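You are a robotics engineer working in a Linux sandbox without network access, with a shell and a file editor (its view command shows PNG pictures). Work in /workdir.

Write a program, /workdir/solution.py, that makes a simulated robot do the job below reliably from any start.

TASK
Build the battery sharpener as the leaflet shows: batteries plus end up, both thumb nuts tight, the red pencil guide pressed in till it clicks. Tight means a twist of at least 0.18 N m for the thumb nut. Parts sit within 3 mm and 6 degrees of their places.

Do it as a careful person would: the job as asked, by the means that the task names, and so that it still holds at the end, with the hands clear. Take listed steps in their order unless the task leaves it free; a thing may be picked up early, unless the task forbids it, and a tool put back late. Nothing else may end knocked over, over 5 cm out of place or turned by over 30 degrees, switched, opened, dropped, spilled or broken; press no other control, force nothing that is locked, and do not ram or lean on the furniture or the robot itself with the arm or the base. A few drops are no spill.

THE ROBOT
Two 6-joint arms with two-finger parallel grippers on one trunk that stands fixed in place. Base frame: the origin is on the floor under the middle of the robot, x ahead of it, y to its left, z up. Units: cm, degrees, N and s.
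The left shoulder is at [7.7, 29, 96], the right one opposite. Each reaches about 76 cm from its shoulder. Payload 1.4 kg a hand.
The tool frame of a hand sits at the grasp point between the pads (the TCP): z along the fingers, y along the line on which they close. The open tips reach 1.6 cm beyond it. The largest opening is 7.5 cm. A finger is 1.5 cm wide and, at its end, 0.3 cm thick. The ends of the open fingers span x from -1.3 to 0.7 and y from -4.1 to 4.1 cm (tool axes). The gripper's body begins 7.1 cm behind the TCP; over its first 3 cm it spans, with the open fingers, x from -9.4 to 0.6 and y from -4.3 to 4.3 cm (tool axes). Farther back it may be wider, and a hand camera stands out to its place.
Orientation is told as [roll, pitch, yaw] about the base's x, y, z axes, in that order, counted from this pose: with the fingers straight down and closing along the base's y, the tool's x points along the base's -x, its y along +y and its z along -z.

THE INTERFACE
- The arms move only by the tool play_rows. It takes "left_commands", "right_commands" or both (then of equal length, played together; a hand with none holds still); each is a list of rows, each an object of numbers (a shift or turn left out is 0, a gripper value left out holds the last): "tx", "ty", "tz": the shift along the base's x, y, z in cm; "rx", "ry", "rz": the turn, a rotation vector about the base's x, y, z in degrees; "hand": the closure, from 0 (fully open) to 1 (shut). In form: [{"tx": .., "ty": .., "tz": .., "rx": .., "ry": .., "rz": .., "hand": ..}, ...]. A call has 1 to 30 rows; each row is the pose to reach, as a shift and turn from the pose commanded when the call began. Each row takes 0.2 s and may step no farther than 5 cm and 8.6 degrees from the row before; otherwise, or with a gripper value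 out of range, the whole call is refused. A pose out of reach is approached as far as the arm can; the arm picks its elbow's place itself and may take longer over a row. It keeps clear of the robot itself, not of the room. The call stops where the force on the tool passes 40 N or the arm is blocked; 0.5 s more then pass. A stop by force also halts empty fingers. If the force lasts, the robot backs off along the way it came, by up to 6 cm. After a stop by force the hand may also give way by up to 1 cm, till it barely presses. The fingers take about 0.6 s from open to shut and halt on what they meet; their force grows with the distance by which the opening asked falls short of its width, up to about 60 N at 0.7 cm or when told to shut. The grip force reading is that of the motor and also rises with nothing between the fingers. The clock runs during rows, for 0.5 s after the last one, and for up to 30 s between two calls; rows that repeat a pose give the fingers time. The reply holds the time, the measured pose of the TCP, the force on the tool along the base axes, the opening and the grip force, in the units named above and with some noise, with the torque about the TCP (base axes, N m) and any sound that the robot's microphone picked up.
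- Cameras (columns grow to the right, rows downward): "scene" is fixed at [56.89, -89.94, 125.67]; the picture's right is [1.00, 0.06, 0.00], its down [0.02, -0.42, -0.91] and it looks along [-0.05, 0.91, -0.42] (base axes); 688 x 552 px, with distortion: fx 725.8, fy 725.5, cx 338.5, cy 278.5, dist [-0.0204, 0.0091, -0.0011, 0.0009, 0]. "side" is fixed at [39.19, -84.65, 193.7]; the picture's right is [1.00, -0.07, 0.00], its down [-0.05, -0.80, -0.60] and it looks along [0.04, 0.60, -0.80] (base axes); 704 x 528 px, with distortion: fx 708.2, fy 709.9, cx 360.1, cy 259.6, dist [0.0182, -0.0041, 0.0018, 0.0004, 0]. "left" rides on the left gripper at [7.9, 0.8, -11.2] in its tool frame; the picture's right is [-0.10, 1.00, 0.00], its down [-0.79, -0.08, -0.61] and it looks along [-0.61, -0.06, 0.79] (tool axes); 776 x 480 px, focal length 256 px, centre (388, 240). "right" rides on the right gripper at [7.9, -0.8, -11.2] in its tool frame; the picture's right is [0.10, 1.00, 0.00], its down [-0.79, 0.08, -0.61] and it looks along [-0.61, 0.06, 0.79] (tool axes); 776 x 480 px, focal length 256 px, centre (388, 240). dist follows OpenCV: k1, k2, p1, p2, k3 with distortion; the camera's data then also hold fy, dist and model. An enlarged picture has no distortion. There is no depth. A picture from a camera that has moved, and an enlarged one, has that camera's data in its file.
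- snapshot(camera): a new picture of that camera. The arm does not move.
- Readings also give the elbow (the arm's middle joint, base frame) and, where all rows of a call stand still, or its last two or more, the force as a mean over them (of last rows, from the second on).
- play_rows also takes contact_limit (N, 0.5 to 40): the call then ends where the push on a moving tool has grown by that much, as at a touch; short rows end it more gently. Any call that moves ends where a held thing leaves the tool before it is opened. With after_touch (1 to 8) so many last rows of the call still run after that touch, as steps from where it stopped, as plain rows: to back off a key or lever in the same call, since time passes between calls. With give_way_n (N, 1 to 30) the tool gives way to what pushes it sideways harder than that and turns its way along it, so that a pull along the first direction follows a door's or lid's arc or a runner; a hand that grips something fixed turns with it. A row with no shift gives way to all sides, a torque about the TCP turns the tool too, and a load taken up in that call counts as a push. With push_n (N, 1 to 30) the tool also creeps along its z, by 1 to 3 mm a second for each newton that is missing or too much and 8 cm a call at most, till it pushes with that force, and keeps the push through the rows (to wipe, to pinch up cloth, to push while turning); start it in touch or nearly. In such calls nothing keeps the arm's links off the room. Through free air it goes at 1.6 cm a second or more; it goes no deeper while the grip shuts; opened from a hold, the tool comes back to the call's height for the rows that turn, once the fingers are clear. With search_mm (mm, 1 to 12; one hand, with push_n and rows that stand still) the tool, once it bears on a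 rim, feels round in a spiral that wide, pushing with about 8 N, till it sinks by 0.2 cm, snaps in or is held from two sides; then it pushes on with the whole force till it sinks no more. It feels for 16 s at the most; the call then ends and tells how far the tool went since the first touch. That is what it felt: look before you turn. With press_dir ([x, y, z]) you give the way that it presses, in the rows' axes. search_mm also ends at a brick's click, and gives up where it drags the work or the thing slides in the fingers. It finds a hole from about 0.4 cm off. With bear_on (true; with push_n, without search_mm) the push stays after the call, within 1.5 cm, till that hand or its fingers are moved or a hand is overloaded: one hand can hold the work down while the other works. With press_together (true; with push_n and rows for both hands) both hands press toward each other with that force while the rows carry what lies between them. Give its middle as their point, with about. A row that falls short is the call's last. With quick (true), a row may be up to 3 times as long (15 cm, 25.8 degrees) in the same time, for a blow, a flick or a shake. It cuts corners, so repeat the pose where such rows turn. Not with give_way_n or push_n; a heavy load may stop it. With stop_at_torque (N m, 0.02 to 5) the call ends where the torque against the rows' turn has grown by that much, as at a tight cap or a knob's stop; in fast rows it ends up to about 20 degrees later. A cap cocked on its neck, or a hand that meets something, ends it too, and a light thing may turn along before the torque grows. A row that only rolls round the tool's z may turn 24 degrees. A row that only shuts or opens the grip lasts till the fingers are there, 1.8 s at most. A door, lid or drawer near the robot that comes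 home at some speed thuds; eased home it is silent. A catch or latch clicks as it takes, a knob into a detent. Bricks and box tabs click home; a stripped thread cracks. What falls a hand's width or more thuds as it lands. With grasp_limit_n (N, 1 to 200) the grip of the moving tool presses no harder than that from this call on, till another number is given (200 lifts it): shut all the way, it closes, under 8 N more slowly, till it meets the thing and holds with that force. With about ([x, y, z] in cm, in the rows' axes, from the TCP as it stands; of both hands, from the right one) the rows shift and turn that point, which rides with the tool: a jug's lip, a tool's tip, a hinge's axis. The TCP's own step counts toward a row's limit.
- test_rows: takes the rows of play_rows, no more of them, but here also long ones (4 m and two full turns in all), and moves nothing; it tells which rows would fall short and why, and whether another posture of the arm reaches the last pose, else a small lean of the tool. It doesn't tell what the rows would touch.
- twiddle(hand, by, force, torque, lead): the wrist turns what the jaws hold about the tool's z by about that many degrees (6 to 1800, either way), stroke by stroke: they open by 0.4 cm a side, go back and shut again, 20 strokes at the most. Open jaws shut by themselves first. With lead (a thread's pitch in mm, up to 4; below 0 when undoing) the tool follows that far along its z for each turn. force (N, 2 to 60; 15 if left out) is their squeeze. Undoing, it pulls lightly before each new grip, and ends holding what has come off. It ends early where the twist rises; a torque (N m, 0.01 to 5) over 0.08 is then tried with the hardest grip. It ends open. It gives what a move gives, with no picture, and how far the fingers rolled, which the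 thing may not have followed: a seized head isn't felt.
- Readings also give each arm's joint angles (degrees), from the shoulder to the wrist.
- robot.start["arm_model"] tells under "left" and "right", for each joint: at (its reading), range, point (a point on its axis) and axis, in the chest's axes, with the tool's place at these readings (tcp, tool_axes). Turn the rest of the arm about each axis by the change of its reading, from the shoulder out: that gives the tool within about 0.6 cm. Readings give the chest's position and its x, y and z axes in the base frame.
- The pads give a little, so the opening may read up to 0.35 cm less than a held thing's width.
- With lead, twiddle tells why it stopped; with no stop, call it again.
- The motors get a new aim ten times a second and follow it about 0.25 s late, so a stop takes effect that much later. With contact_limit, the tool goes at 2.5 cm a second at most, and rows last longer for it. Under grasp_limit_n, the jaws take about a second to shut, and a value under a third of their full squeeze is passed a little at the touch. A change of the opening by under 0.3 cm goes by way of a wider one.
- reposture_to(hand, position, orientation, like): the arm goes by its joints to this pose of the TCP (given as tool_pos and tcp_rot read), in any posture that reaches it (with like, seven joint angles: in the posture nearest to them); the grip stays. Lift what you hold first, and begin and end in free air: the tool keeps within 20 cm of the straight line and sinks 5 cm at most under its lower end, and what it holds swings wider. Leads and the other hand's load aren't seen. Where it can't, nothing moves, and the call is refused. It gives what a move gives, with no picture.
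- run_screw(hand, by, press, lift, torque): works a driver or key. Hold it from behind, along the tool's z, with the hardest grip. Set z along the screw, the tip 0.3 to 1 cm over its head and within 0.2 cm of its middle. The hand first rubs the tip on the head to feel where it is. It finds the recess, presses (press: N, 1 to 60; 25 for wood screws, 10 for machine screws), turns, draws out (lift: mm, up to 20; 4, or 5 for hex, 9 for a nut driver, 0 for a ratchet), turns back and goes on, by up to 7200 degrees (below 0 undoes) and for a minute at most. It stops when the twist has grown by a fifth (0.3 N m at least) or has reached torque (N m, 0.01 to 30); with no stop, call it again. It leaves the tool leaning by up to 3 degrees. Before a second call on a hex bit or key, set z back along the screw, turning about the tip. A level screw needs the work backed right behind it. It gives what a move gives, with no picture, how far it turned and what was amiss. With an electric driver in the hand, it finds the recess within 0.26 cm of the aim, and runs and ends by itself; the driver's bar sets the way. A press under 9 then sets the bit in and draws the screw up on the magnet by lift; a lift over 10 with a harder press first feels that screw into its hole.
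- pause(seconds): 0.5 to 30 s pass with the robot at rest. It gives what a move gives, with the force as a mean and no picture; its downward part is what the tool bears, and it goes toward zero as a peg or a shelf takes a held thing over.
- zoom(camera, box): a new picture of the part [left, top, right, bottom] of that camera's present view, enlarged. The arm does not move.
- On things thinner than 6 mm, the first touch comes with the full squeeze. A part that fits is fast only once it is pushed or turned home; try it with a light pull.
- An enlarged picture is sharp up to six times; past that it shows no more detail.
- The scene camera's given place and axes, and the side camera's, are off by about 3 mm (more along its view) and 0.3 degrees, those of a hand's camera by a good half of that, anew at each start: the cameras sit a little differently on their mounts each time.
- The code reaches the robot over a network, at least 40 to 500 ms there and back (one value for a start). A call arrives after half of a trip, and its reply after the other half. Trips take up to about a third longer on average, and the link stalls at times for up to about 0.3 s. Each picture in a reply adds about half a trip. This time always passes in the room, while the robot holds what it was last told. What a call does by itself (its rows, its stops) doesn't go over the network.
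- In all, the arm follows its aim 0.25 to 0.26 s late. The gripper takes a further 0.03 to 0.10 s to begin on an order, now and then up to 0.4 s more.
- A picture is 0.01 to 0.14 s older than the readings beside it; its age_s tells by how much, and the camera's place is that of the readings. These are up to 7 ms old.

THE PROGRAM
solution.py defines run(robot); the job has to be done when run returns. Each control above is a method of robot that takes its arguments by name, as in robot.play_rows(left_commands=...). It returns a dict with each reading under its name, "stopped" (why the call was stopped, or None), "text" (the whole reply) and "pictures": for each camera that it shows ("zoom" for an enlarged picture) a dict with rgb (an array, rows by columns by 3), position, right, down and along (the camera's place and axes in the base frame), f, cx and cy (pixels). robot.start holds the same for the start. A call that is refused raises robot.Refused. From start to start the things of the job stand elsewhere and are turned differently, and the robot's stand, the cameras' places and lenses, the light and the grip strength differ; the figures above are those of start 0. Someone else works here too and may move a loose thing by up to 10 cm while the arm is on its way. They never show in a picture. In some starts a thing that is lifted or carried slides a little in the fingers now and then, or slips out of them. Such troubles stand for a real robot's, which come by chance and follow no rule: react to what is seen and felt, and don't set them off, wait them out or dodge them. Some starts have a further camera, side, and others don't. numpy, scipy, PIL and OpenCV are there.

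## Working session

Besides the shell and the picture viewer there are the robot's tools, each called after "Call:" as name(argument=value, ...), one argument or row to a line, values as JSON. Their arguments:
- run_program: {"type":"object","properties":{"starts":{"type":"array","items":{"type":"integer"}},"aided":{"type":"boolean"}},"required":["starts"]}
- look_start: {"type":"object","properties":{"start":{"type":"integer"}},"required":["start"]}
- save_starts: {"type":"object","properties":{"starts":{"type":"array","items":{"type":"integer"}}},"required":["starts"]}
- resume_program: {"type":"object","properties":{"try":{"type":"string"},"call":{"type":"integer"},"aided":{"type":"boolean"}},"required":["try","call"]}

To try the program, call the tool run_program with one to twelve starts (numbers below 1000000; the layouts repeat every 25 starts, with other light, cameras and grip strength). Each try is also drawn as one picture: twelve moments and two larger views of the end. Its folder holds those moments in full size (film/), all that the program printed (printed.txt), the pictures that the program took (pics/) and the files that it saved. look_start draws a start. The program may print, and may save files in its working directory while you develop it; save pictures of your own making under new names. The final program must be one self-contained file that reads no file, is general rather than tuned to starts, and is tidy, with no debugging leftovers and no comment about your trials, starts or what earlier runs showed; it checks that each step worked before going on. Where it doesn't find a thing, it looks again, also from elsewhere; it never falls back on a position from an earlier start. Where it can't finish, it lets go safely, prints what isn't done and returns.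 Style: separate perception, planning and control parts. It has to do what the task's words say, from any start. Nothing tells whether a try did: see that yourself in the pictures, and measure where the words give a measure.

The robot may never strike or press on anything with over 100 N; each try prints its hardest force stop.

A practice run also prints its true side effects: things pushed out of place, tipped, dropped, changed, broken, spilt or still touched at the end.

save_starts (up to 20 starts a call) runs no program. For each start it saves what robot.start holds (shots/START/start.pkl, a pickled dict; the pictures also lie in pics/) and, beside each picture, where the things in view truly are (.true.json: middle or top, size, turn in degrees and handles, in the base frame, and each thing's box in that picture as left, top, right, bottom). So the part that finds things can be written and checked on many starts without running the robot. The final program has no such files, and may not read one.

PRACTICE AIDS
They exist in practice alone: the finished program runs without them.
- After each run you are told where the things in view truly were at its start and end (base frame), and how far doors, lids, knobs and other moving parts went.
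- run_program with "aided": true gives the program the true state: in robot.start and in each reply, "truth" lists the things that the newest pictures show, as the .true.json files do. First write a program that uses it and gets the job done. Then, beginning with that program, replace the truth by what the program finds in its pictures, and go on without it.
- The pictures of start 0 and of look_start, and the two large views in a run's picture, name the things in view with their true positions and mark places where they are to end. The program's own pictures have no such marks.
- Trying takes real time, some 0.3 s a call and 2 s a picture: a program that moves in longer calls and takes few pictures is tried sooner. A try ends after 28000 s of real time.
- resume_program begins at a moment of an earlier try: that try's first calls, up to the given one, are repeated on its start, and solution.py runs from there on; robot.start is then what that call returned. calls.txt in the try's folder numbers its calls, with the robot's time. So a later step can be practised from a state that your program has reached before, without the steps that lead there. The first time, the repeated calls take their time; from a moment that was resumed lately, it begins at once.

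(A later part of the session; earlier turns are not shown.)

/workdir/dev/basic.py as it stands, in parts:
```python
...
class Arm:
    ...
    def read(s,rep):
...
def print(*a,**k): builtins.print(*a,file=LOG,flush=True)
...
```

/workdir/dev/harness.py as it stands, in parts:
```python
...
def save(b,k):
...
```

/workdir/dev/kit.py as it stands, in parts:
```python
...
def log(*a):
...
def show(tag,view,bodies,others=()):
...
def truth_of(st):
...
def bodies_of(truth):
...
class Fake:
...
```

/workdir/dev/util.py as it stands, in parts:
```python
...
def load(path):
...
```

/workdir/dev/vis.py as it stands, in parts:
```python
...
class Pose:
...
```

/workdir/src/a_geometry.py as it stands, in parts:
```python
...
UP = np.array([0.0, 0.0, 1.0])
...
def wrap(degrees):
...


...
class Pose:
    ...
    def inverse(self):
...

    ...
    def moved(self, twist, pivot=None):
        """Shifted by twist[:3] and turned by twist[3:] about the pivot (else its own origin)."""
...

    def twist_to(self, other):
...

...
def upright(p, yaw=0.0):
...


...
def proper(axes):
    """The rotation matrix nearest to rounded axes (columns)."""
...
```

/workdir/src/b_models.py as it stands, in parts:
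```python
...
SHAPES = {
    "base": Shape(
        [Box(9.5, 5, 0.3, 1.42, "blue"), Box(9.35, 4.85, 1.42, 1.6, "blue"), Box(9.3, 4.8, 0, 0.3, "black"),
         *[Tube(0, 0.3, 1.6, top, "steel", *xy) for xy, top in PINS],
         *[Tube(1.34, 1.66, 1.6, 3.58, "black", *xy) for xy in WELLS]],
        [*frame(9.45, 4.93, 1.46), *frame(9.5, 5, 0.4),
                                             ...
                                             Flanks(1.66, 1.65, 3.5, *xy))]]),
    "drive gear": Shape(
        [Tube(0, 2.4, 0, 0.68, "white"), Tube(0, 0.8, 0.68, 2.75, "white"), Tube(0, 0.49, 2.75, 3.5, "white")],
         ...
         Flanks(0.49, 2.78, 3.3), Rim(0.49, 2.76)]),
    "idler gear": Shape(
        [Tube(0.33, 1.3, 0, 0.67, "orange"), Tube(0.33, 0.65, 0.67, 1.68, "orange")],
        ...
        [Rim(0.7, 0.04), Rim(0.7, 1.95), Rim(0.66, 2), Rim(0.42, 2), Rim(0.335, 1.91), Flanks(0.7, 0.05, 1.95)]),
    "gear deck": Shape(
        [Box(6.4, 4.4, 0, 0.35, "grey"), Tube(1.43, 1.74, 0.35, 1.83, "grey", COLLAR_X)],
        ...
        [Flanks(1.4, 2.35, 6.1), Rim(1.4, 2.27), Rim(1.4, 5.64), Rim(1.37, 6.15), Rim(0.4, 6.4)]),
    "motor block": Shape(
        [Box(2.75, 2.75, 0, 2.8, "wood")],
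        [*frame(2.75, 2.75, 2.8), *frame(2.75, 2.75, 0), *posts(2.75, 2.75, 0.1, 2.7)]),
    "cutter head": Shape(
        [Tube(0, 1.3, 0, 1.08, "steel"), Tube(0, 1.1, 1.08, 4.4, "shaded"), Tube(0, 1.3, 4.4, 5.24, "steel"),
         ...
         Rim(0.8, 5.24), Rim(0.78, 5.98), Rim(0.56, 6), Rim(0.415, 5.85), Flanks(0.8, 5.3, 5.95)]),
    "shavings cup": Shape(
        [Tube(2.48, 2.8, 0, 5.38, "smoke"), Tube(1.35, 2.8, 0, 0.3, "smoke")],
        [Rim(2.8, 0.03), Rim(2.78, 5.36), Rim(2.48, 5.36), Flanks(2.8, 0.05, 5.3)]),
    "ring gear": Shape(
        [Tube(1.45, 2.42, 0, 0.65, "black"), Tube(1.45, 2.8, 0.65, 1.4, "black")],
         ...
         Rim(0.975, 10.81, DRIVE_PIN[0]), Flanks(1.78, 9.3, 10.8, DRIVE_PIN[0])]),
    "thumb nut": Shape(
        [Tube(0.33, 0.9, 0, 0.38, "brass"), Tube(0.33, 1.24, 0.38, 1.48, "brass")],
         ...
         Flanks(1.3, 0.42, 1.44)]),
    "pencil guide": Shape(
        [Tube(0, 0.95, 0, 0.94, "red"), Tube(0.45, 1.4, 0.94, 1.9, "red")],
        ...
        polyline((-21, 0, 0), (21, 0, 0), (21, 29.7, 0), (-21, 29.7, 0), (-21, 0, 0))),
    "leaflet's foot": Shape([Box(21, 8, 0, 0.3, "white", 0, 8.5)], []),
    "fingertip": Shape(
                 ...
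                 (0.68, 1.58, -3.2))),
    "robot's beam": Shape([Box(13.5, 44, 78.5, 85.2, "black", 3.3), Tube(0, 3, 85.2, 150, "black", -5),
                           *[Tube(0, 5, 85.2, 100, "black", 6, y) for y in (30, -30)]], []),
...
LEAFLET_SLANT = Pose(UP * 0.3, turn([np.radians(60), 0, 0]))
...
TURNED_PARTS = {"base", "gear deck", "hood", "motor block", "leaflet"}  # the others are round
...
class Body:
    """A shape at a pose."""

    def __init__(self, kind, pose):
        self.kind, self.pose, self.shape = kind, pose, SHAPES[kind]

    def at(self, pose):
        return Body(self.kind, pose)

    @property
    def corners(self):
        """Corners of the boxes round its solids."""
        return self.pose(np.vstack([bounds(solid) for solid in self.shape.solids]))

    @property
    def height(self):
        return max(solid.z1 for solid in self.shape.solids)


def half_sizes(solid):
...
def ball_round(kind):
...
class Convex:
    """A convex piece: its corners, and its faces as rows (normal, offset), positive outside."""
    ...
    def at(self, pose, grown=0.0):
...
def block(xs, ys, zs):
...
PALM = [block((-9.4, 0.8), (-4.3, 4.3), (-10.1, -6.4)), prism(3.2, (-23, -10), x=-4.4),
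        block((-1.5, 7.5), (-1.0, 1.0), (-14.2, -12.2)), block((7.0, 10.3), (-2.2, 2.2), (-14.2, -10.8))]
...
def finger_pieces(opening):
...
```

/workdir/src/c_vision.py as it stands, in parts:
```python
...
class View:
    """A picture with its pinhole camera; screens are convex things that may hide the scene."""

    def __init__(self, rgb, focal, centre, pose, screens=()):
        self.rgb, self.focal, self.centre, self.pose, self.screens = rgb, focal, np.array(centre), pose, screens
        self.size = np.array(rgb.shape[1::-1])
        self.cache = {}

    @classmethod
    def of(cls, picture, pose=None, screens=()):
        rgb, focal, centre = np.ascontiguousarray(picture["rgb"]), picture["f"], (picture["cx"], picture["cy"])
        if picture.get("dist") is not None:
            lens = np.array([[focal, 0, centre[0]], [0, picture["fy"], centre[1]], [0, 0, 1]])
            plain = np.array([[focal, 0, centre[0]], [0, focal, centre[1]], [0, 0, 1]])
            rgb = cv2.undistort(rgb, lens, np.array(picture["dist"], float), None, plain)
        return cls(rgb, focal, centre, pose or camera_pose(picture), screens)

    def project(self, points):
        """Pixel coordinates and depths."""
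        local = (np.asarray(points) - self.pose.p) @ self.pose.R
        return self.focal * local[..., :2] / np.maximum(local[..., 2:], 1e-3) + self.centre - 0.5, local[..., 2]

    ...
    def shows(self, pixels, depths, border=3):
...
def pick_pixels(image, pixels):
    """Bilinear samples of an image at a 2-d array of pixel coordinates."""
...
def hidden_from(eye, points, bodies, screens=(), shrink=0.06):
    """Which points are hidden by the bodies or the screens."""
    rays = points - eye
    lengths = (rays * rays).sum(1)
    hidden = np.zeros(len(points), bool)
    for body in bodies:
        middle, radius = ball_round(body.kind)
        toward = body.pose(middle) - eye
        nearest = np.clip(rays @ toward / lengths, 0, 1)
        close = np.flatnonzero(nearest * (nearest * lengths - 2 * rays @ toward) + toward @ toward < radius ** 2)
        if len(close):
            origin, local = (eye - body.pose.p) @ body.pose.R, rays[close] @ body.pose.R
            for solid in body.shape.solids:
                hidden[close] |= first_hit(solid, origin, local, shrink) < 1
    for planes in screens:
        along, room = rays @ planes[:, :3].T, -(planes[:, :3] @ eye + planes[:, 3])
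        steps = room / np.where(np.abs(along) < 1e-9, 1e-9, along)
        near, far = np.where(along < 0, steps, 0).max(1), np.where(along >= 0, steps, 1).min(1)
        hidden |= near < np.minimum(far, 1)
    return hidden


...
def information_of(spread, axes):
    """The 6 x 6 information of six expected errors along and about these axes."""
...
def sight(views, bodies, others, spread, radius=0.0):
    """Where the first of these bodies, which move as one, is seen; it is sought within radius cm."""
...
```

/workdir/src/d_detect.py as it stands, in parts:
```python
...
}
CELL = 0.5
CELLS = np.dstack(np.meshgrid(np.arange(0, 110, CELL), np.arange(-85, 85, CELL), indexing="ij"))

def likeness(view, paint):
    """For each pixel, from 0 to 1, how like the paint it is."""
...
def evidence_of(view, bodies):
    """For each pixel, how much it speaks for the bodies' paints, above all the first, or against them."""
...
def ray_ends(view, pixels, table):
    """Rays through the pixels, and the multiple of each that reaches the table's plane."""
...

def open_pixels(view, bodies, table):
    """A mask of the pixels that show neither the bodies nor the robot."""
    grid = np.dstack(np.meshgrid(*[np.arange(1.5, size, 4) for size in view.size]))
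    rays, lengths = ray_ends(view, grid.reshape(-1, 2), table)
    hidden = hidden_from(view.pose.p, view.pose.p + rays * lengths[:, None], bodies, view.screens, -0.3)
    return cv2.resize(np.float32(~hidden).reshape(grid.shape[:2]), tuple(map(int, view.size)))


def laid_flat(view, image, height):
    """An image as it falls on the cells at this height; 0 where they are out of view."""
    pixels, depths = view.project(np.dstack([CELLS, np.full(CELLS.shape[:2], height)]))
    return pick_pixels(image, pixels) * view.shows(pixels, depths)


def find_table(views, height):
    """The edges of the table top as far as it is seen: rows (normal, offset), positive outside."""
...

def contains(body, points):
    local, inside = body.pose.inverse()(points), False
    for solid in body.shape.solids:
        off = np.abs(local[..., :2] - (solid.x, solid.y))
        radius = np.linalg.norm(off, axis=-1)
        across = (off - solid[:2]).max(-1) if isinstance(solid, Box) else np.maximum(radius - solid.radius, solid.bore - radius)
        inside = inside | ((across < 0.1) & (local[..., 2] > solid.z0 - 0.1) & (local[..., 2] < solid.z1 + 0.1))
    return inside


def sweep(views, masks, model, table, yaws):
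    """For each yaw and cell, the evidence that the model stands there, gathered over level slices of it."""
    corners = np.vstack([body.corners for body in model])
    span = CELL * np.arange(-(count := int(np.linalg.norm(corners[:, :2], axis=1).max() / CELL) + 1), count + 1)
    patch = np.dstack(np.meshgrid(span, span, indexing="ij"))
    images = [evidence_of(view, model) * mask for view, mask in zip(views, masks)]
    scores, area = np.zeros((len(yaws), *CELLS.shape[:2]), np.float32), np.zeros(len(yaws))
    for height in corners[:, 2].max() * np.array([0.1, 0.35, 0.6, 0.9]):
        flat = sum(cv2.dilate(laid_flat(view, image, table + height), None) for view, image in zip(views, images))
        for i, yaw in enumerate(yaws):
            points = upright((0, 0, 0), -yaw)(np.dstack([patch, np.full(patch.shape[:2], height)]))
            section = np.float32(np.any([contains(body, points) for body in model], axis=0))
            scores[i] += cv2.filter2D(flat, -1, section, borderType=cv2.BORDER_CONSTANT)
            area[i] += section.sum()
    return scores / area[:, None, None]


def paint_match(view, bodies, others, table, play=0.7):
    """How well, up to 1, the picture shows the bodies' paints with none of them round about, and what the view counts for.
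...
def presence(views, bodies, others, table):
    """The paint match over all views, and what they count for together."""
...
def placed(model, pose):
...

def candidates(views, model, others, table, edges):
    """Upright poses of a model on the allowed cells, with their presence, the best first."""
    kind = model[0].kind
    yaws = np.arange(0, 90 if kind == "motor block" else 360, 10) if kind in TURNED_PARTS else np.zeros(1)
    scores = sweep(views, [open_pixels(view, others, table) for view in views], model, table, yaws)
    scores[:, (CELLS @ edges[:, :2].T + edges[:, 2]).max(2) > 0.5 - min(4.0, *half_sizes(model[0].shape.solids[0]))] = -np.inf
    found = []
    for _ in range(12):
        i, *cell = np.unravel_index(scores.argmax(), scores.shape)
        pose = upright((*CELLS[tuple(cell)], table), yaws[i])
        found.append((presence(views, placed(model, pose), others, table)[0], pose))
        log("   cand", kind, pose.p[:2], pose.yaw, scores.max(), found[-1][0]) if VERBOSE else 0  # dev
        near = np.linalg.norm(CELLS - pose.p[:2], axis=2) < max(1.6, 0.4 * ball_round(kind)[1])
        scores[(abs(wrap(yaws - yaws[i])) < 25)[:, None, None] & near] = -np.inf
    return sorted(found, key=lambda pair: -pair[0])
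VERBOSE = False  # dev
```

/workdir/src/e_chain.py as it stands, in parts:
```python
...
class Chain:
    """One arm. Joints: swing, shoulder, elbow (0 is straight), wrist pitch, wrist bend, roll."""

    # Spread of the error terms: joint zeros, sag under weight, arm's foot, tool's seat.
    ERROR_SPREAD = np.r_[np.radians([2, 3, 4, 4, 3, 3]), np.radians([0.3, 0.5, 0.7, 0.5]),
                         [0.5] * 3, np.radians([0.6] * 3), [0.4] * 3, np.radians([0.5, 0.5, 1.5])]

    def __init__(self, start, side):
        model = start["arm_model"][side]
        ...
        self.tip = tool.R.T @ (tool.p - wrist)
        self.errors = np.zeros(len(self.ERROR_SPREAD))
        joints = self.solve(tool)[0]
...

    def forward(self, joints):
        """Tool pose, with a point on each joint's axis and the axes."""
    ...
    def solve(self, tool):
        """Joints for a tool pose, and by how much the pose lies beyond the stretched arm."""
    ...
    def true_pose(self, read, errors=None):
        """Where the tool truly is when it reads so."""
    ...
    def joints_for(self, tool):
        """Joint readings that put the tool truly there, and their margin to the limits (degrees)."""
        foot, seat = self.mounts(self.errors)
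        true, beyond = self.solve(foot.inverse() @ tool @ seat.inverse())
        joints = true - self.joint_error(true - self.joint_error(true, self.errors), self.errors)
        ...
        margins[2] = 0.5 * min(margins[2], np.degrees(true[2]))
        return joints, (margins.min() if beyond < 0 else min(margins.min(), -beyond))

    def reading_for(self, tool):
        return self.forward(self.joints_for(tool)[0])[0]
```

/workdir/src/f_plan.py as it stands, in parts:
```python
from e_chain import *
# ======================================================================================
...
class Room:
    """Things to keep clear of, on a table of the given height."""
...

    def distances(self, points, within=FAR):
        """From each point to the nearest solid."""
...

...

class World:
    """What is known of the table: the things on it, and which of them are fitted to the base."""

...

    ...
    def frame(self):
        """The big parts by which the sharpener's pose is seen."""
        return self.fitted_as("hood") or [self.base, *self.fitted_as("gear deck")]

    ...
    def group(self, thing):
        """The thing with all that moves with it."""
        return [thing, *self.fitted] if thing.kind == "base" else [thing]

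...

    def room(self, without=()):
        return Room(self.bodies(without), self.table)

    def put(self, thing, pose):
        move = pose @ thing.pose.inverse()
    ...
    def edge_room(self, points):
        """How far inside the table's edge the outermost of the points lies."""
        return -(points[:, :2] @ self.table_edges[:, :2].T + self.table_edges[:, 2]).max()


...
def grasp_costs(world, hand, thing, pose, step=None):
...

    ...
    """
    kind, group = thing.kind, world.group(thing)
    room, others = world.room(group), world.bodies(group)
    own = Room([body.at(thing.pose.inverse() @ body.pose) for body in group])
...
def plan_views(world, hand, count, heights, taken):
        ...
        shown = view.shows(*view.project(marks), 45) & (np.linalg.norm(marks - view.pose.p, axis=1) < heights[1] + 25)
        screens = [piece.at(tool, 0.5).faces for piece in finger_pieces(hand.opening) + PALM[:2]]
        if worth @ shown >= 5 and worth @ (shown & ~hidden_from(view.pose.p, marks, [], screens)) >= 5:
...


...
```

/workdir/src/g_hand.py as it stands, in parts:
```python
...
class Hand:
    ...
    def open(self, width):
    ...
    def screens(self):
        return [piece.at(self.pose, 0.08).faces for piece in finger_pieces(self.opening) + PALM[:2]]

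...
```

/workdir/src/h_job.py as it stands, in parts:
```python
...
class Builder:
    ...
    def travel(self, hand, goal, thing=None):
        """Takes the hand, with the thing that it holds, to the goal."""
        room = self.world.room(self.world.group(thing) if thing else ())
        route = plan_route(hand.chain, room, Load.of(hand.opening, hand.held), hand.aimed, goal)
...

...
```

View /tmp/a.png

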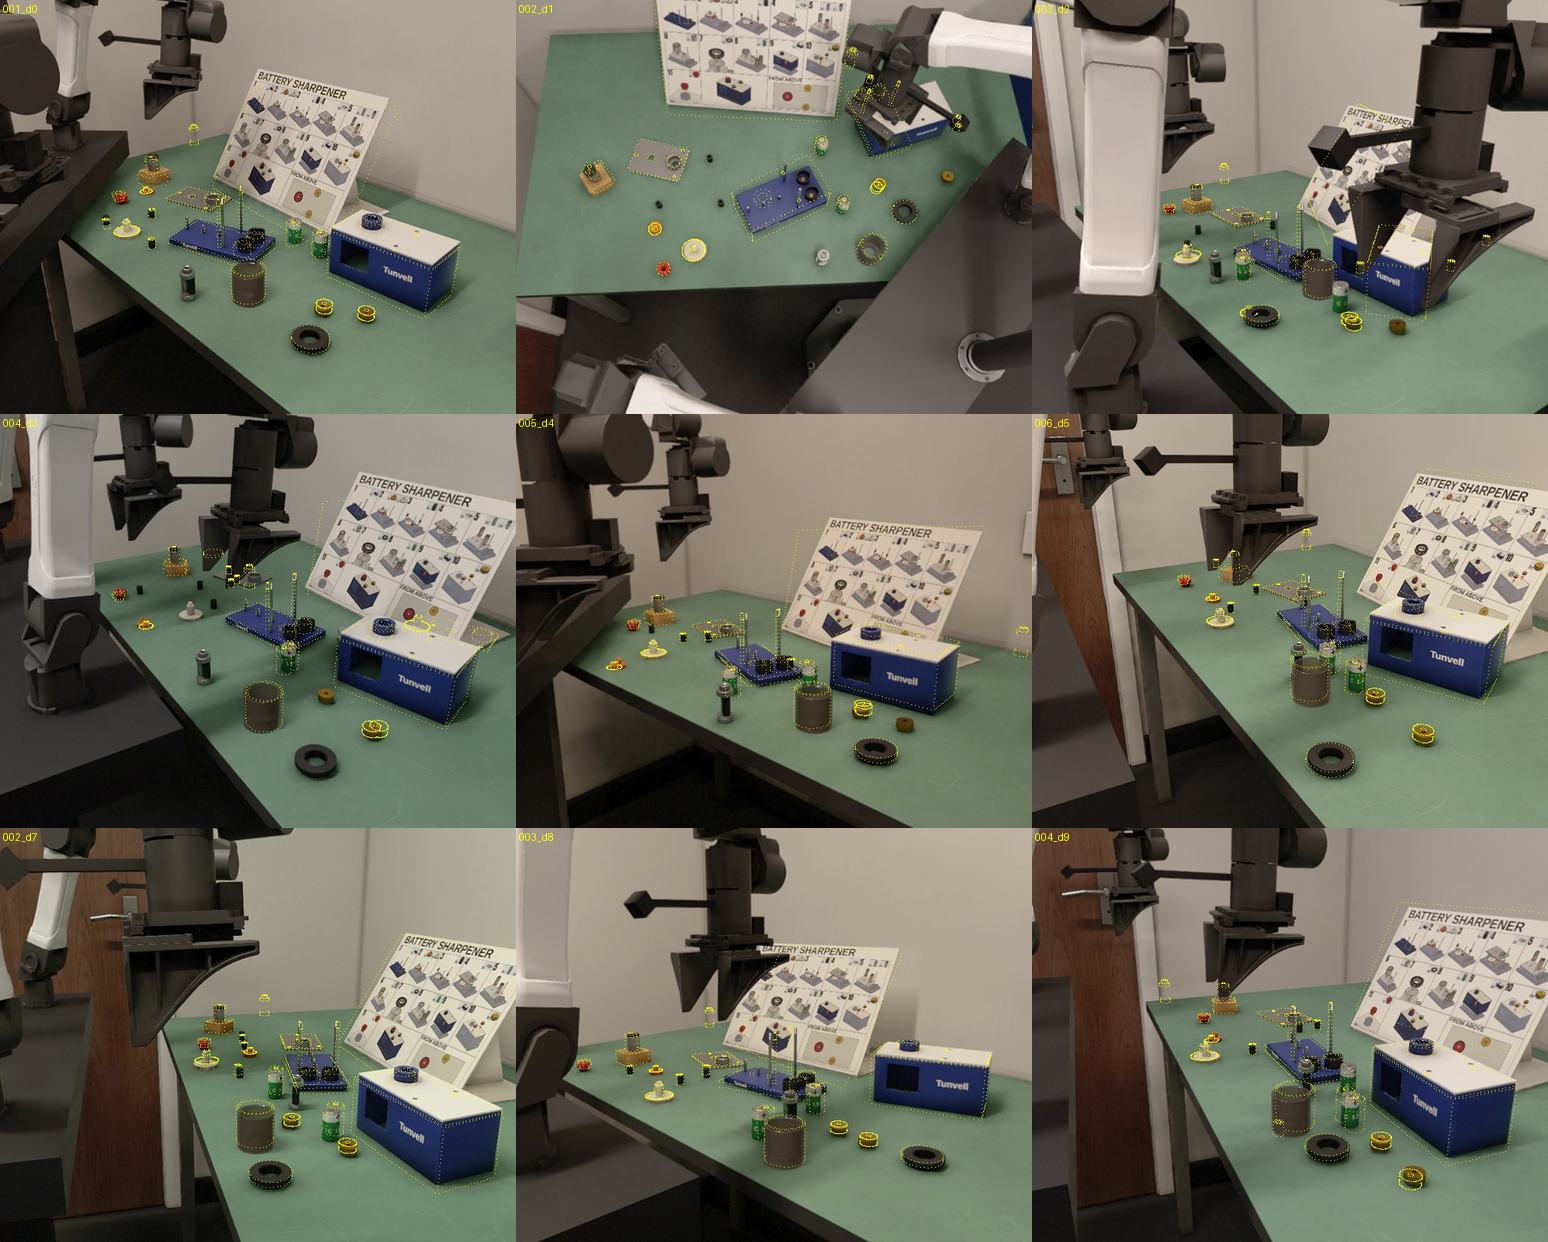

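```bash
cd /workdir; python3 - <<'E'
s=open('src/d_detect.py').read()
a=s.index('def open_pixels');b=s.index('def laid_flat')
s=s[:a]+'''def beyond(edges, points):
    """How far outside the table's edges the points lie."""
    return (points[..., :2] @ edges[:, :2].T + edges[:, 2]).max(-1)


def pixel_weights(view, bodies, table, edges):
    """Nothing where a pixel shows the bodies or the robot, and little where the room lies behind it."""
    grid = np.dstack(np.meshgrid(*[np.arange(1.5, size, 4) for size in view.size]))
    rays, lengths = ray_ends(view, grid.reshape(-1, 2), table)
    ends = view.pose.p + rays * lengths[:, None]
    weights = ~hidden_from(view.pose.p, ends, bodies, view.screens, -0.3) * np.where(beyond(edges, ends) < -0.5, 1.0, 0.25)
    return cv2.resize(np.float32(weights).reshape(grid.shape[:2]), tuple(map(int, view.size)))


'''+s[b:]
s=s.replace('''def contains(body, points):
    local''','''def contains(body, points, grown=0.1):
    local''').replace('((across < 0.1) & (local[..., 2] > solid.z0 - 0.1) & (local[..., 2] < solid.z1 + 0.1))','((across < grown) & (local[..., 2] > solid.z0 - grown) & (local[..., 2] < solid.z1 + grown))')
s=s.replace('''def laid_flat(view''','''def cells_at(height, cells=CELLS):
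    return np.dstack([cells, np.full(cells.shape[:2], height)])


def laid_flat(view''').replace('view.project(np.dstack([CELLS, np.full(CELLS.shape[:2], height)]))','view.project(cells_at(height))').replace('(np.dstack([patch, np.full(patch.shape[:2], height)]))','(cells_at(height, patch))')
s=s.replace('''        flat = sum(cv2.dilate(laid_flat(view, image, table + height), None) for view, image in zip(views, images))
''','''        flats = [laid_flat(view, image, table + height) for view, image in zip(views, images)]
        flat = sum(flats) + sum(cv2.dilate(flat, None) for flat in flats)
''')
a=s.index('def candidates')
s=s[:a]+'''def candidates(views, model, others, table, edges):
    """Upright poses of a model on free cells of the table, with their presence, the best first."""
    kind = model[0].kind
    yaws = np.arange(0, 90 if kind == "motor block" else 360, 10) if kind in TURNED_PARTS else np.zeros(1)
    scores = sweep(views, [pixel_weights(view, others, table, edges) for view in views], model, table, yaws)
    radius = min(3.0, *half_sizes(model[0].shape.solids[0]))
    taken = [contains(body, cells_at(table + 0.5), radius) for body in others]
    scores[:, np.any([beyond(edges, CELLS) > 0.5 - radius, *taken], axis=0)] = -np.inf
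    found = []
    for _ in range(10):
        i, *cell = np.unravel_index(scores.argmax(), scores.shape)
        pose = upright((*CELLS[tuple(cell)], table), yaws[i])
        found.append((presence(views, placed(model, pose), others, table)[0], pose))
        near = np.linalg.norm(CELLS - pose.p[:2], axis=2) < max(2.5, 0.4 * ball_round(kind)[1])
        scores[(abs(wrap(yaws - yaws[i])) < 25)[:, None, None] & near] = -np.inf
    return sorted(found, key=lambda pair: -pair[0])


def locate(views, model, others, table, edges):
    """The likeliest pose of a model on the table, and its presence there."""
    score, pose = candidates(views, model, others, table, edges)[0]
    if model[0].kind in ("base", "hood", "gear deck"):
        def edge_votes(pose):
            seen = [sight([view], placed(model[:1], pose), others, ROUGHLY, 1.5) for view in views]
            return sum(one.quality * one.count ** 0.5 for one in seen)

        pose = max((pose, pose @ upright((0, 0, 0), 180)), key=edge_votes)
    return pose, score
'''
s=s.replace('''CELL = 0.5
''','''ROUGHLY = (1.5, 1.5, 0.6, 0.015, 0.015, 0.12)  # how far a thing found by its paint may seem off
PRESENT = 0.58
CELL = 0.5
''')
open('src/d_detect.py','w').write(s)
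s=open('src/c_vision.py').read()
s=s.replace('''    def project(self, points):''','''    def place(self, pose):
        """Puts the camera right; the screens go with it."""
        move = pose @ self.pose.inverse()
        self.pose, self.screens = pose, [screen.at(move) for screen in self.screens]

    def project(self, points):''')
s=s.replace('''    for planes in screens:
''','''    for planes in (screen.faces for screen in screens):
''')
open('src/c_vision.py','w').write(s)
s=open('src/f_plan.py').read()
s=s.replace('piece.at(tool, 0.5).faces for','piece.at(tool, 0.5) for')
s=s.replace('return -(points[:, :2] @ self.table_edges[:, :2].T + self.table_edges[:, 2]).max()','return -beyond(self.table_edges, points).max()')
# the world moves to the survey part
a=s.index('class World:');b=s.index('TILTS = ')
world=s[a:b];s=s[:a]+s[b:]
s=s.replace('from e_chain import *','from e_survey import *')
s=s.replace('world.room(','Room.of(world, ').replace('Room.of(world, )','Room.of(world)')
s=s.replace('''    def distances(self, points''','''    @classmethod
    def of(cls, world, without=()):
        return cls(world.bodies(without), world.table)

    def distances(self, points''')
open('src/f_plan.py','w').write(s)
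world=world.replace('''    def room(self, without=()):
        return Room(self.bodies(without), self.table)

''','')
open('/tmp/world.txt','w').write(world)
s=open('src/h_job.py').read()
s=s.replace('self.world.room(','Room.of(self.world, ')
open('src/h_job.py','w').write(s)
s=open('src/g_hand.py').read()
s=s.replace('piece.at(self.pose, 0.08).faces for','piece.at(self.pose, 0.08) for')
open('src/g_hand.py','w').write(s)
s=open('src/e_chain.py').read()
s=s.replace('''                         [0.5] * 3, np.radians([0.6] * 3), [0.4] * 3, np.radians([0.5, 0.5, 1.5])]
''','''                         [1.0] * 3, np.radians([1.0] * 3), [0.4] * 3, np.radians([0.5, 0.5, 1.5])]
    USUAL_ERRORS = ERROR_SPREAD * np.r_[[0] * 6, 0.2, -0.5, 1.3, -1.1, [0] * 12]
''').replace('self.errors = np.zeros(len(self.ERROR_SPREAD))','self.errors = self.USUAL_ERRORS.copy()')
s=s.replace('''    def reading_for(self, tool):
        return self.forward(self.joints_for(tool)[0])[0]
''','''    def reading_for(self, tool):
        return self.forward(self.joints_for(tool)[0])[0]

    def bulk(self, read, opening):
        """Convex pieces that surely hold the arm and its gripper."""
        points, cube = self.forward(self.solve(read)[0])[1], block(*[(-5.5, 5.5)] * 3).corners
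        links = [Convex(np.vstack([a + cube, b + cube])) for a, b in zip(points[:4], points[1:5])]
        return links + [piece.at(self.true_pose(read), 1.5) for piece in finger_pieces(opening) + PALM]
''')
s=s.replace('true, beyond = self.solve','true, excess = self.solve').replace('if beyond < 0 else min(margins.min(), -beyond)','if excess < 0 else min(margins.min(), -excess)')
open('src/e_chain.py','w').write(s)
E
cat > src/e_survey.py <<'E'
from e_chain import *
# ======================================================================================
# Perception, part 3: what stands where, worked out together with the cameras' errors
# ======================================================================================

# What there is to find, the plainest first.
INVENTORY = ["base", "hood", "leaflet", "motor block", "battery", "battery", "pencil guide", "thumb nut", "thumb nut",
             "idler gear", "gear deck", "drive gear", "shavings cup", "ring gear", "cutter head", "spacer", "spacer", "spacer"]
# What goes with a thing, and how the two lie relative to the spot of the table that they stand on.
COMPANIONS = {"motor block": [Body("motor block", Pose()), Body("motor", Pose(UP * 0.6))],
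              "leaflet": [Body("leaflet", LEAFLET_SLANT), Body("leaflet's foot", Pose())]}


class World:
    """What is known of the table: the things on it, and which of them are fitted to the base."""

    def __init__(self):
        self.table = 74.0
        self.table_edges = None
        self.fixtures = [Body("robot's beam", Pose())]
        self.things = []
        self.fitted = []

    @property
    def base(self):
        return self.loose("base")[0]

    @property
    def frame(self):
        """The big parts by which the sharpener's pose is seen."""
        return self.fitted_as("hood") or [self.base, *self.fitted_as("gear deck")]

    def loose(self, kind):
        return [thing for thing in self.things if thing.kind == kind and thing not in self.fitted]

    def fitted_as(self, kind):
        return [thing for thing in self.fitted if thing.kind == kind]

    def group(self, thing):
        """The thing with all that moves with it."""
        return [thing, *self.fitted] if thing.kind == "base" else [thing, *thing.riders]

    @property
    def standing(self):
        """The things that stand on the table itself."""
        carried = [body for thing in self.things for body in self.group(thing)[1:]]
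        return [thing for thing in self.things if thing not in carried]

    def bodies(self, without=()):
        return [body for body in self.things + self.fixtures if body not in without]

    def put(self, thing, pose):
        move = pose @ thing.pose.inverse()
        for body in self.group(thing):
            body.pose = Pose(move(body.pose.p), proper(move.R @ body.pose.R))

    def levelled(self, pose):
        return upright(np.r_[pose.p[:2], self.table], pose.yaw)

    def edge_room(self, points):
        """How far inside the table's edge the outermost of the points lies."""
        return -beyond(self.table_edges, points).max()

    def take_stock(self, views):
        """Finds the table and the things on it anew; tells which kinds are missing."""
        self.table_edges, self.things, missing = find_table(views, self.table), [], []
        for kind in INVENTORY if self.table_edges is not None else []:
            model = COMPANIONS.get(kind, [Body(kind, Pose())])
            pose, score = locate(views, model, self.bodies(), self.table, self.table_edges)
            log("   found", kind, pose.p[:2], pose.yaw, score) if VERBOSE else SCORES.append((kind, score))  # dev
            if score < PRESENT:
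                missing.append(kind)
                continue
            first, *first.riders = placed(model, pose)
            self.things += [first, *first.riders]
        return missing if self.things else list(INVENTORY)
VERBOSE, SCORES = False, []  # dev


def register(view, world, spread):
    """The camera's pose, within these spreads of shift and turn, that best lays the things' paints on its picture."""
    chance, marks = np.random.default_rng(0), []
    for thing in world.standing:
        corners = thing.corners
        points = chance.uniform(corners.min(0), corners.max(0), (4000 if thing.kind == "leaflet" else 400, 3))
        points = points[contains(thing, points, 0.0)][:24]
        weight = pick_pixels(pixel_weights(view, [], world.table, np.array([[0, 0, -1.0]])), [[(0, 0)]])
        marks.append((points, evidence_of(view, [thing]), ball_round(thing.kind)[1] ** 0.5))
    return marks


class Shot:
    """A view in a survey; that of a hand's camera comes with the arm's chain and reading."""

    def __init__(self, view, chain=None, read=None, mount=None):
        self.view, self.chain, self.read, self.mount = view, chain, read, mount
        self.told, self.sightings = view.pose, {}
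        self.spread = np.repeat((0.12, np.radians(0.25)) if chain else (0.3, np.radians(0.3)), 3)

    def expected(self, errors=None):
        return self.chain.true_pose(self.read, errors) @ self.mount if self.chain else self.told

    def sensitivity(self):
        """How the camera moves with each of the chain's errors."""
        pose, steps = self.expected(), 1e-4 * np.eye(len(self.chain.errors))
        return np.transpose([pose.twist_to(self.expected(self.chain.errors + step)) / 1e-4 for step in steps])

    def measure(self, world, radius):
        """Notes where the view shows each thing relative to the camera, and how surely."""
        self.sightings = {}
        for thing in world.standing:
            group = world.group(thing)
            others = world.bodies(group)
            match, weight = paint_match(self.view, group, others, world.table, radius)
            if match < 0.5 or weight < 0.15:
                continue
            seen = sight([self.view], [body for body in group if body.shape.edges], others, ROUGHLY, radius)
            if seen.quality > 0.35 and seen.count > 8:
                floor = information_of((0.05, 0.05, 0.05, 0.01, 0.01, 0.005 if thing.kind in TURNED_PARTS else 1e3), np.eye(3))
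                information = seen.information - seen.information @ np.linalg.solve(seen.information + floor, seen.information)
                self.sightings[thing] = self.view.pose.inverse() @ seen.pose, information


def adjust(world, shots, chains):
    """Moves the things, the cameras and the chains' errors so that all sightings agree (Gauss-Newton)."""
    things = world.standing
    sizes = [1] + [3] * len(things) + [len(Chain.USUAL_ERRORS)] * len(chains) + [6] * len(shots)
    slots = {key: np.arange(end - size, end) for key, size, end in zip(["table", *things, *chains, *shots], sizes, np.cumsum(sizes))}
    for tolerance in (300, 100, 30, 10, 10):
        normal, pull = np.zeros((sum(sizes), sum(sizes))), np.zeros(sum(sizes))

        def add(columns, slopes, miss, information):
            normal[np.ix_(columns, columns)] += slopes.T @ information @ slopes
            pull[columns] -= slopes.T @ information @ miss

        add(slots["table"], np.eye(1), np.array([world.table - World().table]), np.eye(1) / 0.3 ** 2)
        for thing in things:
            add(slots[thing], np.eye(3), np.zeros(3), np.diag([0.1, 0.1, 10]))
        for chain in chains:
            add(slots[chain], np.eye(len(chain.errors)), chain.errors - chain.USUAL_ERRORS, np.diag(chain.ERROR_SPREAD ** -2))
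        for shot in shots:
            camera, columns, slopes = shot.view.pose, slots[shot], np.eye(6)
            if shot.chain:
                columns, slopes = np.r_[columns, slots[shot.chain]], np.c_[slopes, -shot.sensitivity()]
            add(columns, slopes, shot.expected().twist_to(camera), np.diag(shot.spread ** -2))
            for thing, (local, information) in shot.sightings.items():
                seen = camera @ local
                miss = thing.pose.twist_to(seen)
                if thing.kind not in TURNED_PARTS:
                    miss[3:] = np.cross(thing.pose.R[:, 2], seen.R[:, 2])
                lever = np.eye(6)
                lever[:3, 3:] = np.cross(seen.p - camera.p, np.eye(3))
                add(np.r_[slots[shot], slots[thing], slots["table"]], np.c_[lever, -np.eye(6)[:, [0, 1, 5, 2]]], miss,
                    information / (1 + miss @ information @ miss / tolerance))
                MISS[shot, thing] = miss @ information @ miss  # dev
        step = np.linalg.solve(normal, pull)
        world.table += step[0]
        for thing in things:
            x, y, yaw = step[slots[thing]]
            world.put(thing, thing.pose.moved(np.array([x, y, step[0], 0, 0, yaw])))
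        for chain in chains:
            chain.errors = chain.errors + step[slots[chain]]
        for shot in shots:
            shot.view.place(shot.view.pose.moved(step[slots[shot]]))
MISS = {}  # dev
E
python3 - <<'E'
s=open('/workdir/src/e_survey.py').read()
a=s.index('def register');b=s.index('class Shot')
s=s[:a]+'''def register(view, world, shift, degrees):
    """The camera's pose, about this far from the supposed one, that best lays the things' paints on its picture."""
    chance, marks = np.random.default_rng(0), []
    clear = np.float32(pixel_weights(view, [], world.table, world.table_edges) > 0.1)
    for thing in world.standing:
        corners = Body(thing.kind, Pose()).corners
        points = thing.pose(chance.uniform(corners.min(0), corners.max(0), (400, 3)))
        marks.append((points[contains(thing, points)][:16], evidence_of(view, [thing]) + 0.3, ball_round(thing.kind)[1] ** 0.5))
    points = chance.permutation(cells_at(world.table)[beyond(world.table_edges, CELLS) < -1])[:400]
    marks.append((points[~hidden_from(view.pose.p, points, world.bodies())], likeness(view, "table") - 1, 8.0))
    spread = np.repeat((shift, np.radians(degrees)), 3)
    best, width = np.zeros(6), np.eye(6)
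    for blur in (8, 6, 4, 3, 2, 1.5, 1.5):
        trials = best + chance.normal(size=(1500, 6)) @ width.T
        axes = Rotation.from_rotvec(trials[:, 3:] * spread[3:]).as_matrix() @ view.pose.R
        scores = -0.03 * (trials ** 2).sum(1)
        for points, image, weight in marks:
            local = (points - view.pose.p - (trials[:, :3] * shift)[:, None]) @ axes
            pixels = view.focal * local[..., :2] / np.maximum(local[..., 2:], 1) + view.centre - 0.5
            values = pick_pixels(cv2.GaussianBlur(image * clear, (0, 0), blur), pixels) * view.shows(pixels, local[..., 2])
            scores += weight * values.mean(1)
        elite = trials[np.argsort(-scores)[:60]]
        best, width = elite.mean(0), np.linalg.cholesky(1.5 * np.cov(elite.T))
    return view.pose.moved(best * spread)


'''+s[b:]
open('/workdir/src/e_survey.py','w').write(s)
s=open('/workdir/src/b_models.py').read()
s=s.replace('''    """A shape at a pose."""

    def __init__(self, kind, pose):
        self.kind, self.pose, self.shape = kind, pose, SHAPES[kind]
''','''    """A shape at a pose; riders are the bodies that go where it goes."""

    def __init__(self, kind, pose):
        self.kind, self.pose, self.shape, self.riders = kind, pose, SHAPES[kind], []
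''')
open('/workdir/src/b_models.py','w').write(s)
E
cat > dev/sv.py <<'E'
import sys;sys.path[:0]=['/workdir/dev']
from harness import *
import e_survey
def errs(w,T):
    out=[];ds=[]
    for t in w.things:
        tr=[x for x in T if x.kind==t.kind]
        if not tr: continue
        x=min(tr,key=lambda x:np.linalg.norm(x.pose.p-t.pose.p));d=np.linalg.norm((x.pose.p-t.pose.p)[:2]);y=wrap(t.pose.yaw-x.pose.yaw) if t.kind in TURNED_PARTS else 0
        ds.append(d)
        if d>2 or abs(y)>5: out.append('%s D%.1f Y%d'%(t.kind,d,y))
    return 'med %.2f max %.2f z %.2f '%(np.median(ds),max(ds),w.table)+' '.join(out)
def main(st,side):
    D=pickle.load(open(glob.glob('/workdir/runs/02[01]_start%d/survey.pkl'%st)[0],'rb'));S=D['shots'];start=Fake(st).start;T=bodies_of(truth_of(st))
    C={s:Chain(start,s) for s in('left','right')};w=World();shots=[];t0=time.time()
    def make(d):
        c=d['cam'];scr=[p for s in C if s!=c for p in C[s].bulk(d['read'][s],d['opening'][s])]
        if c not in C: return Shot(View.of(d['pic'],None,scr))
        tool=C[c].true_pose(d['read'][c]);m=D['mount'][c][0]
        return Shot(View.of(d['pic'],tool@m,scr+[p.at(tool,.08) for p in finger_pieces(d['opening'][c])+PALM[:2]]),C[c],d['read'][c],m)
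    def stock():
        e_survey.SCORES.clear();miss=w.take_stock([s.view for s in shots])
        print(st,'%ds'%(time.time()-t0),'missing',miss,errs(w,T),'| low',[(k,round(s,2)) for k,s in sorted(e_survey.SCORES,key=lambda x:x[1])[:3]])
        for r in(1.5,.6):
            for s in shots: s.measure(w,r)
            adjust(w,shots,list(C.values()))
        print('   adj',errs(w,T))
    def add(d,first):
        s=make(d);p0=s.view.pose;s.view.place(register(s.view,w,*((.8,4) if first else (.5,2))));p1=s.view.pose;shots.append(s)
        s.measure(w,1.5);adjust(w,shots,list(C.values()));s.measure(w,.5);adjust(w,shots,list(C.values()))
        dg=lambda a,b:np.degrees(np.linalg.norm(a.twist_to(b)[3:]))
        return '%s%.1f/%.1f n%d'%(d['cam'][0],dg(p0,s.view.pose),dg(p1,s.view.pose),len(s.sightings))
    H=[d for d in S if d['cam'] in C]
    shots+=[make(d) for d in S if d['cam']=='scene' or (side and d['cam']=='side')]
    stock()
    print('  ',*[add(d,True) for d in H[:6]],errs(w,T))
    stock()
    print('  ',*[add(d,False) for d in H[6:]],errs(w,T))
    m=np.array([e_survey.MISS[s,t] for s in shots for t in s.sightings]);sl=np.array([s.expected().twist_to(s.view.pose) for s in shots if s.chain])
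    print('   %ds chi2'%(time.time()-t0),np.percentile(m,[50,90,99]),len(m),'slip',np.sqrt((sl**2).mean(0))*[1,1,1,57,57,57])
    pickle.dump((w,{k:c.errors for k,c in C.items()}),open('/tmp/sv%d_%d.pkl'%(st,side),'wb'))
    os.chdir('/tmp');B=[b for b in w.things if b.shape.edges]
    for i,s in enumerate(shots): COUNT[0]=i-1;show('s%d'%st,s.view,B)
if __name__=='__main__':
    for st in sys.argv[2:]: main(int(st),int(sys.argv[1]))
E
rm -rf /tmp/ov; (python3 dev/sv.py 0 4 > /tmp/o1 2>&1 & python3 dev/sv.py 0 1 > /tmp/o2 2>&1; wait); cat /tmp/o1 /tmp/o2
```

```text
4 27s missing ['base', 'leaflet', 'motor block', 'cutter head'] med 1.02 max 42.17 z 74.00 hood D1.8 Y8 idler gear D2.6 Y0 spacer D42.2 Y0 | low [('base', np.float64(0.4)), ('leaflet', np.float64(0.54)), ('cutter head', np.float64(0.54))]
   adj med 0.62 max 42.17 z 73.71 spacer D42.2 Y0
   l2.9/0.9 n11 r1.3/0.3 n10 l0.6/0.4 n8 l0.9/0.3 n6 r0.2/1.6 n4 r0.7/1.4 n7 med 0.47 max 38.76 z 73.70 spacer D38.8 Y0
4 139s missing ['motor block'] med 0.58 max 1.04 z 73.70  | low [('motor block', np.float64(0.58)), ('pencil guide', np.float64(0.66)), ('spacer', np.float64(0.68))]
   adj med 0.22 max 0.40 z 73.82 
   l0.2/0.6 n11 l0.1/1.6 n12 l0.3/2.8 n10 l0.1/4.9 n10 l0.1/1.7 n7 r0.3/1.4 n7 r0.2/2.2 n8 r0.4/1.5 n11 r0.2/0.7 n8 r0.2/1.1 n7 med 0.28 max 0.44 z 73.81 
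   266s chi2 [ 1.23  6.55 34.95] 167 slip [0.03 0.04 0.04 0.07 0.04 0.08]
1 30s missing [] med 0.63 max 0.81 z 74.00  | low [('motor block', np.float64(0.66)), ('base', np.float64(0.67)), ('thumb nut', np.float64(0.68))]
   adj med 0.22 max 0.81 z 74.04 
   l4.3/1.1 n12 r1.1/2.2 n12 l1.0/2.8 n10 l0.4/2.0 n11 r0.1/1.6 n9 r0.9/1.4 n9 med 0.24 max 0.42 z 73.86 
1 149s missing [] med 0.41 max 0.98 z 73.86  | low [('motor block', np.float64(0.7)), ('leaflet', np.float64(0.72)), ('base', np.float64(0.73))]
   adj med 0.24 max 0.42 z 73.86 
   l0.3/0.8 n11 l0.1/0.9 n7 l0.3/1.2 n9 l0.5/1.8 n12 l0.2/1.9 n9 r0.3/0.7 n11 r0.1/1.2 n9 r0.3/1.7 n8 r0.1/2.3 n9 r0.1/0.5 n4 med 0.14 max 0.24 z 73.86 
   275s chi2 [ 1.41 10.44 79.3 ] 167 slip [0.02 0.03 0.04 0.05 0.08 0.06]
```

```bash
cd /workdir; python3 -c "
import sys;sys.path[:0]=['/workdir/dev']
import sv,cProfile,pstats
cProfile.run('sv.main(4,0)','/tmp/prof')
pstats.Stats('/tmp/prof').sort_stats('tottime').print_stats(12)" | tail -18 | cut -c1-150 &
python3 - <<'E'
import sys;sys.path[:0]=['/workdir/dev']
from harness import *
ims=[]
for st in(4,2,8,10):
    D=pickle.load(open(glob.glob('/workdir/runs/02[01]_start%d/survey.pkl'%st)[0],'rb'));d=D['shots'][0];C={s:Chain(Fake(st).start,s) for s in('left','right')}
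    v=View.of(d['pic'],None,[p for s in C for p in C[s].bulk(d['read'][s],7.5)]);w=pixel_weights(v,World().fixtures,74,find_table([v],74))
    ims.append(np.uint8(v.rgb*(1.3,1.3,1.3)+(w<.1)[...,None]*(70,0,0)+((w>.1)&(w<.5))[...,None]*(0,0,40)).clip(0,255))
Image.fromarray(np.vstack([np.hstack(ims[:2]),np.hstack(ims[2:])])).save('/tmp/a.png')
E
wait
```

```text
   Ordered by: internal time
   List reduced from 712 to 12 due to restriction <12>

   ncalls  tottime  percall  cumtime  percall filename:lineno(function)
    18937   34.385    0.002   34.385    0.002 {remap}
   774229   29.476    0.000   29.476    0.000 {method 'reduce' of 'numpy.ufunc' objects}
     1396   19.489    0.014   19.489    0.014 {filter2D}
     7442   18.713    0.003   44.280    0.006 /workdir/src/c_vision.py:128(hidden_from)
   390324   11.390    0.000   11.390    0.000 {Rodrigues}
      212    9.714    0.046   10.195    0.048 /workdir/src/d_detect.py:60(beyond)
       16    8.230    0.514   33.302    2.081 /workdir/src/e_survey.py:80(register)
     1975    5.032    0.003    5.032    0.003 {GaussianBlur}
     6845    4.157    0.001    6.547    0.001 /workdir/src/d_detect.py:30(likeness)
    68604    3.205    0.000   16.015    0.000 /workdir/src/e_chain.py:33(forward)
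     1580    2.626    0.002   61.280    0.039 /workdir/src/c_vision.py:202(fit_edges)
```

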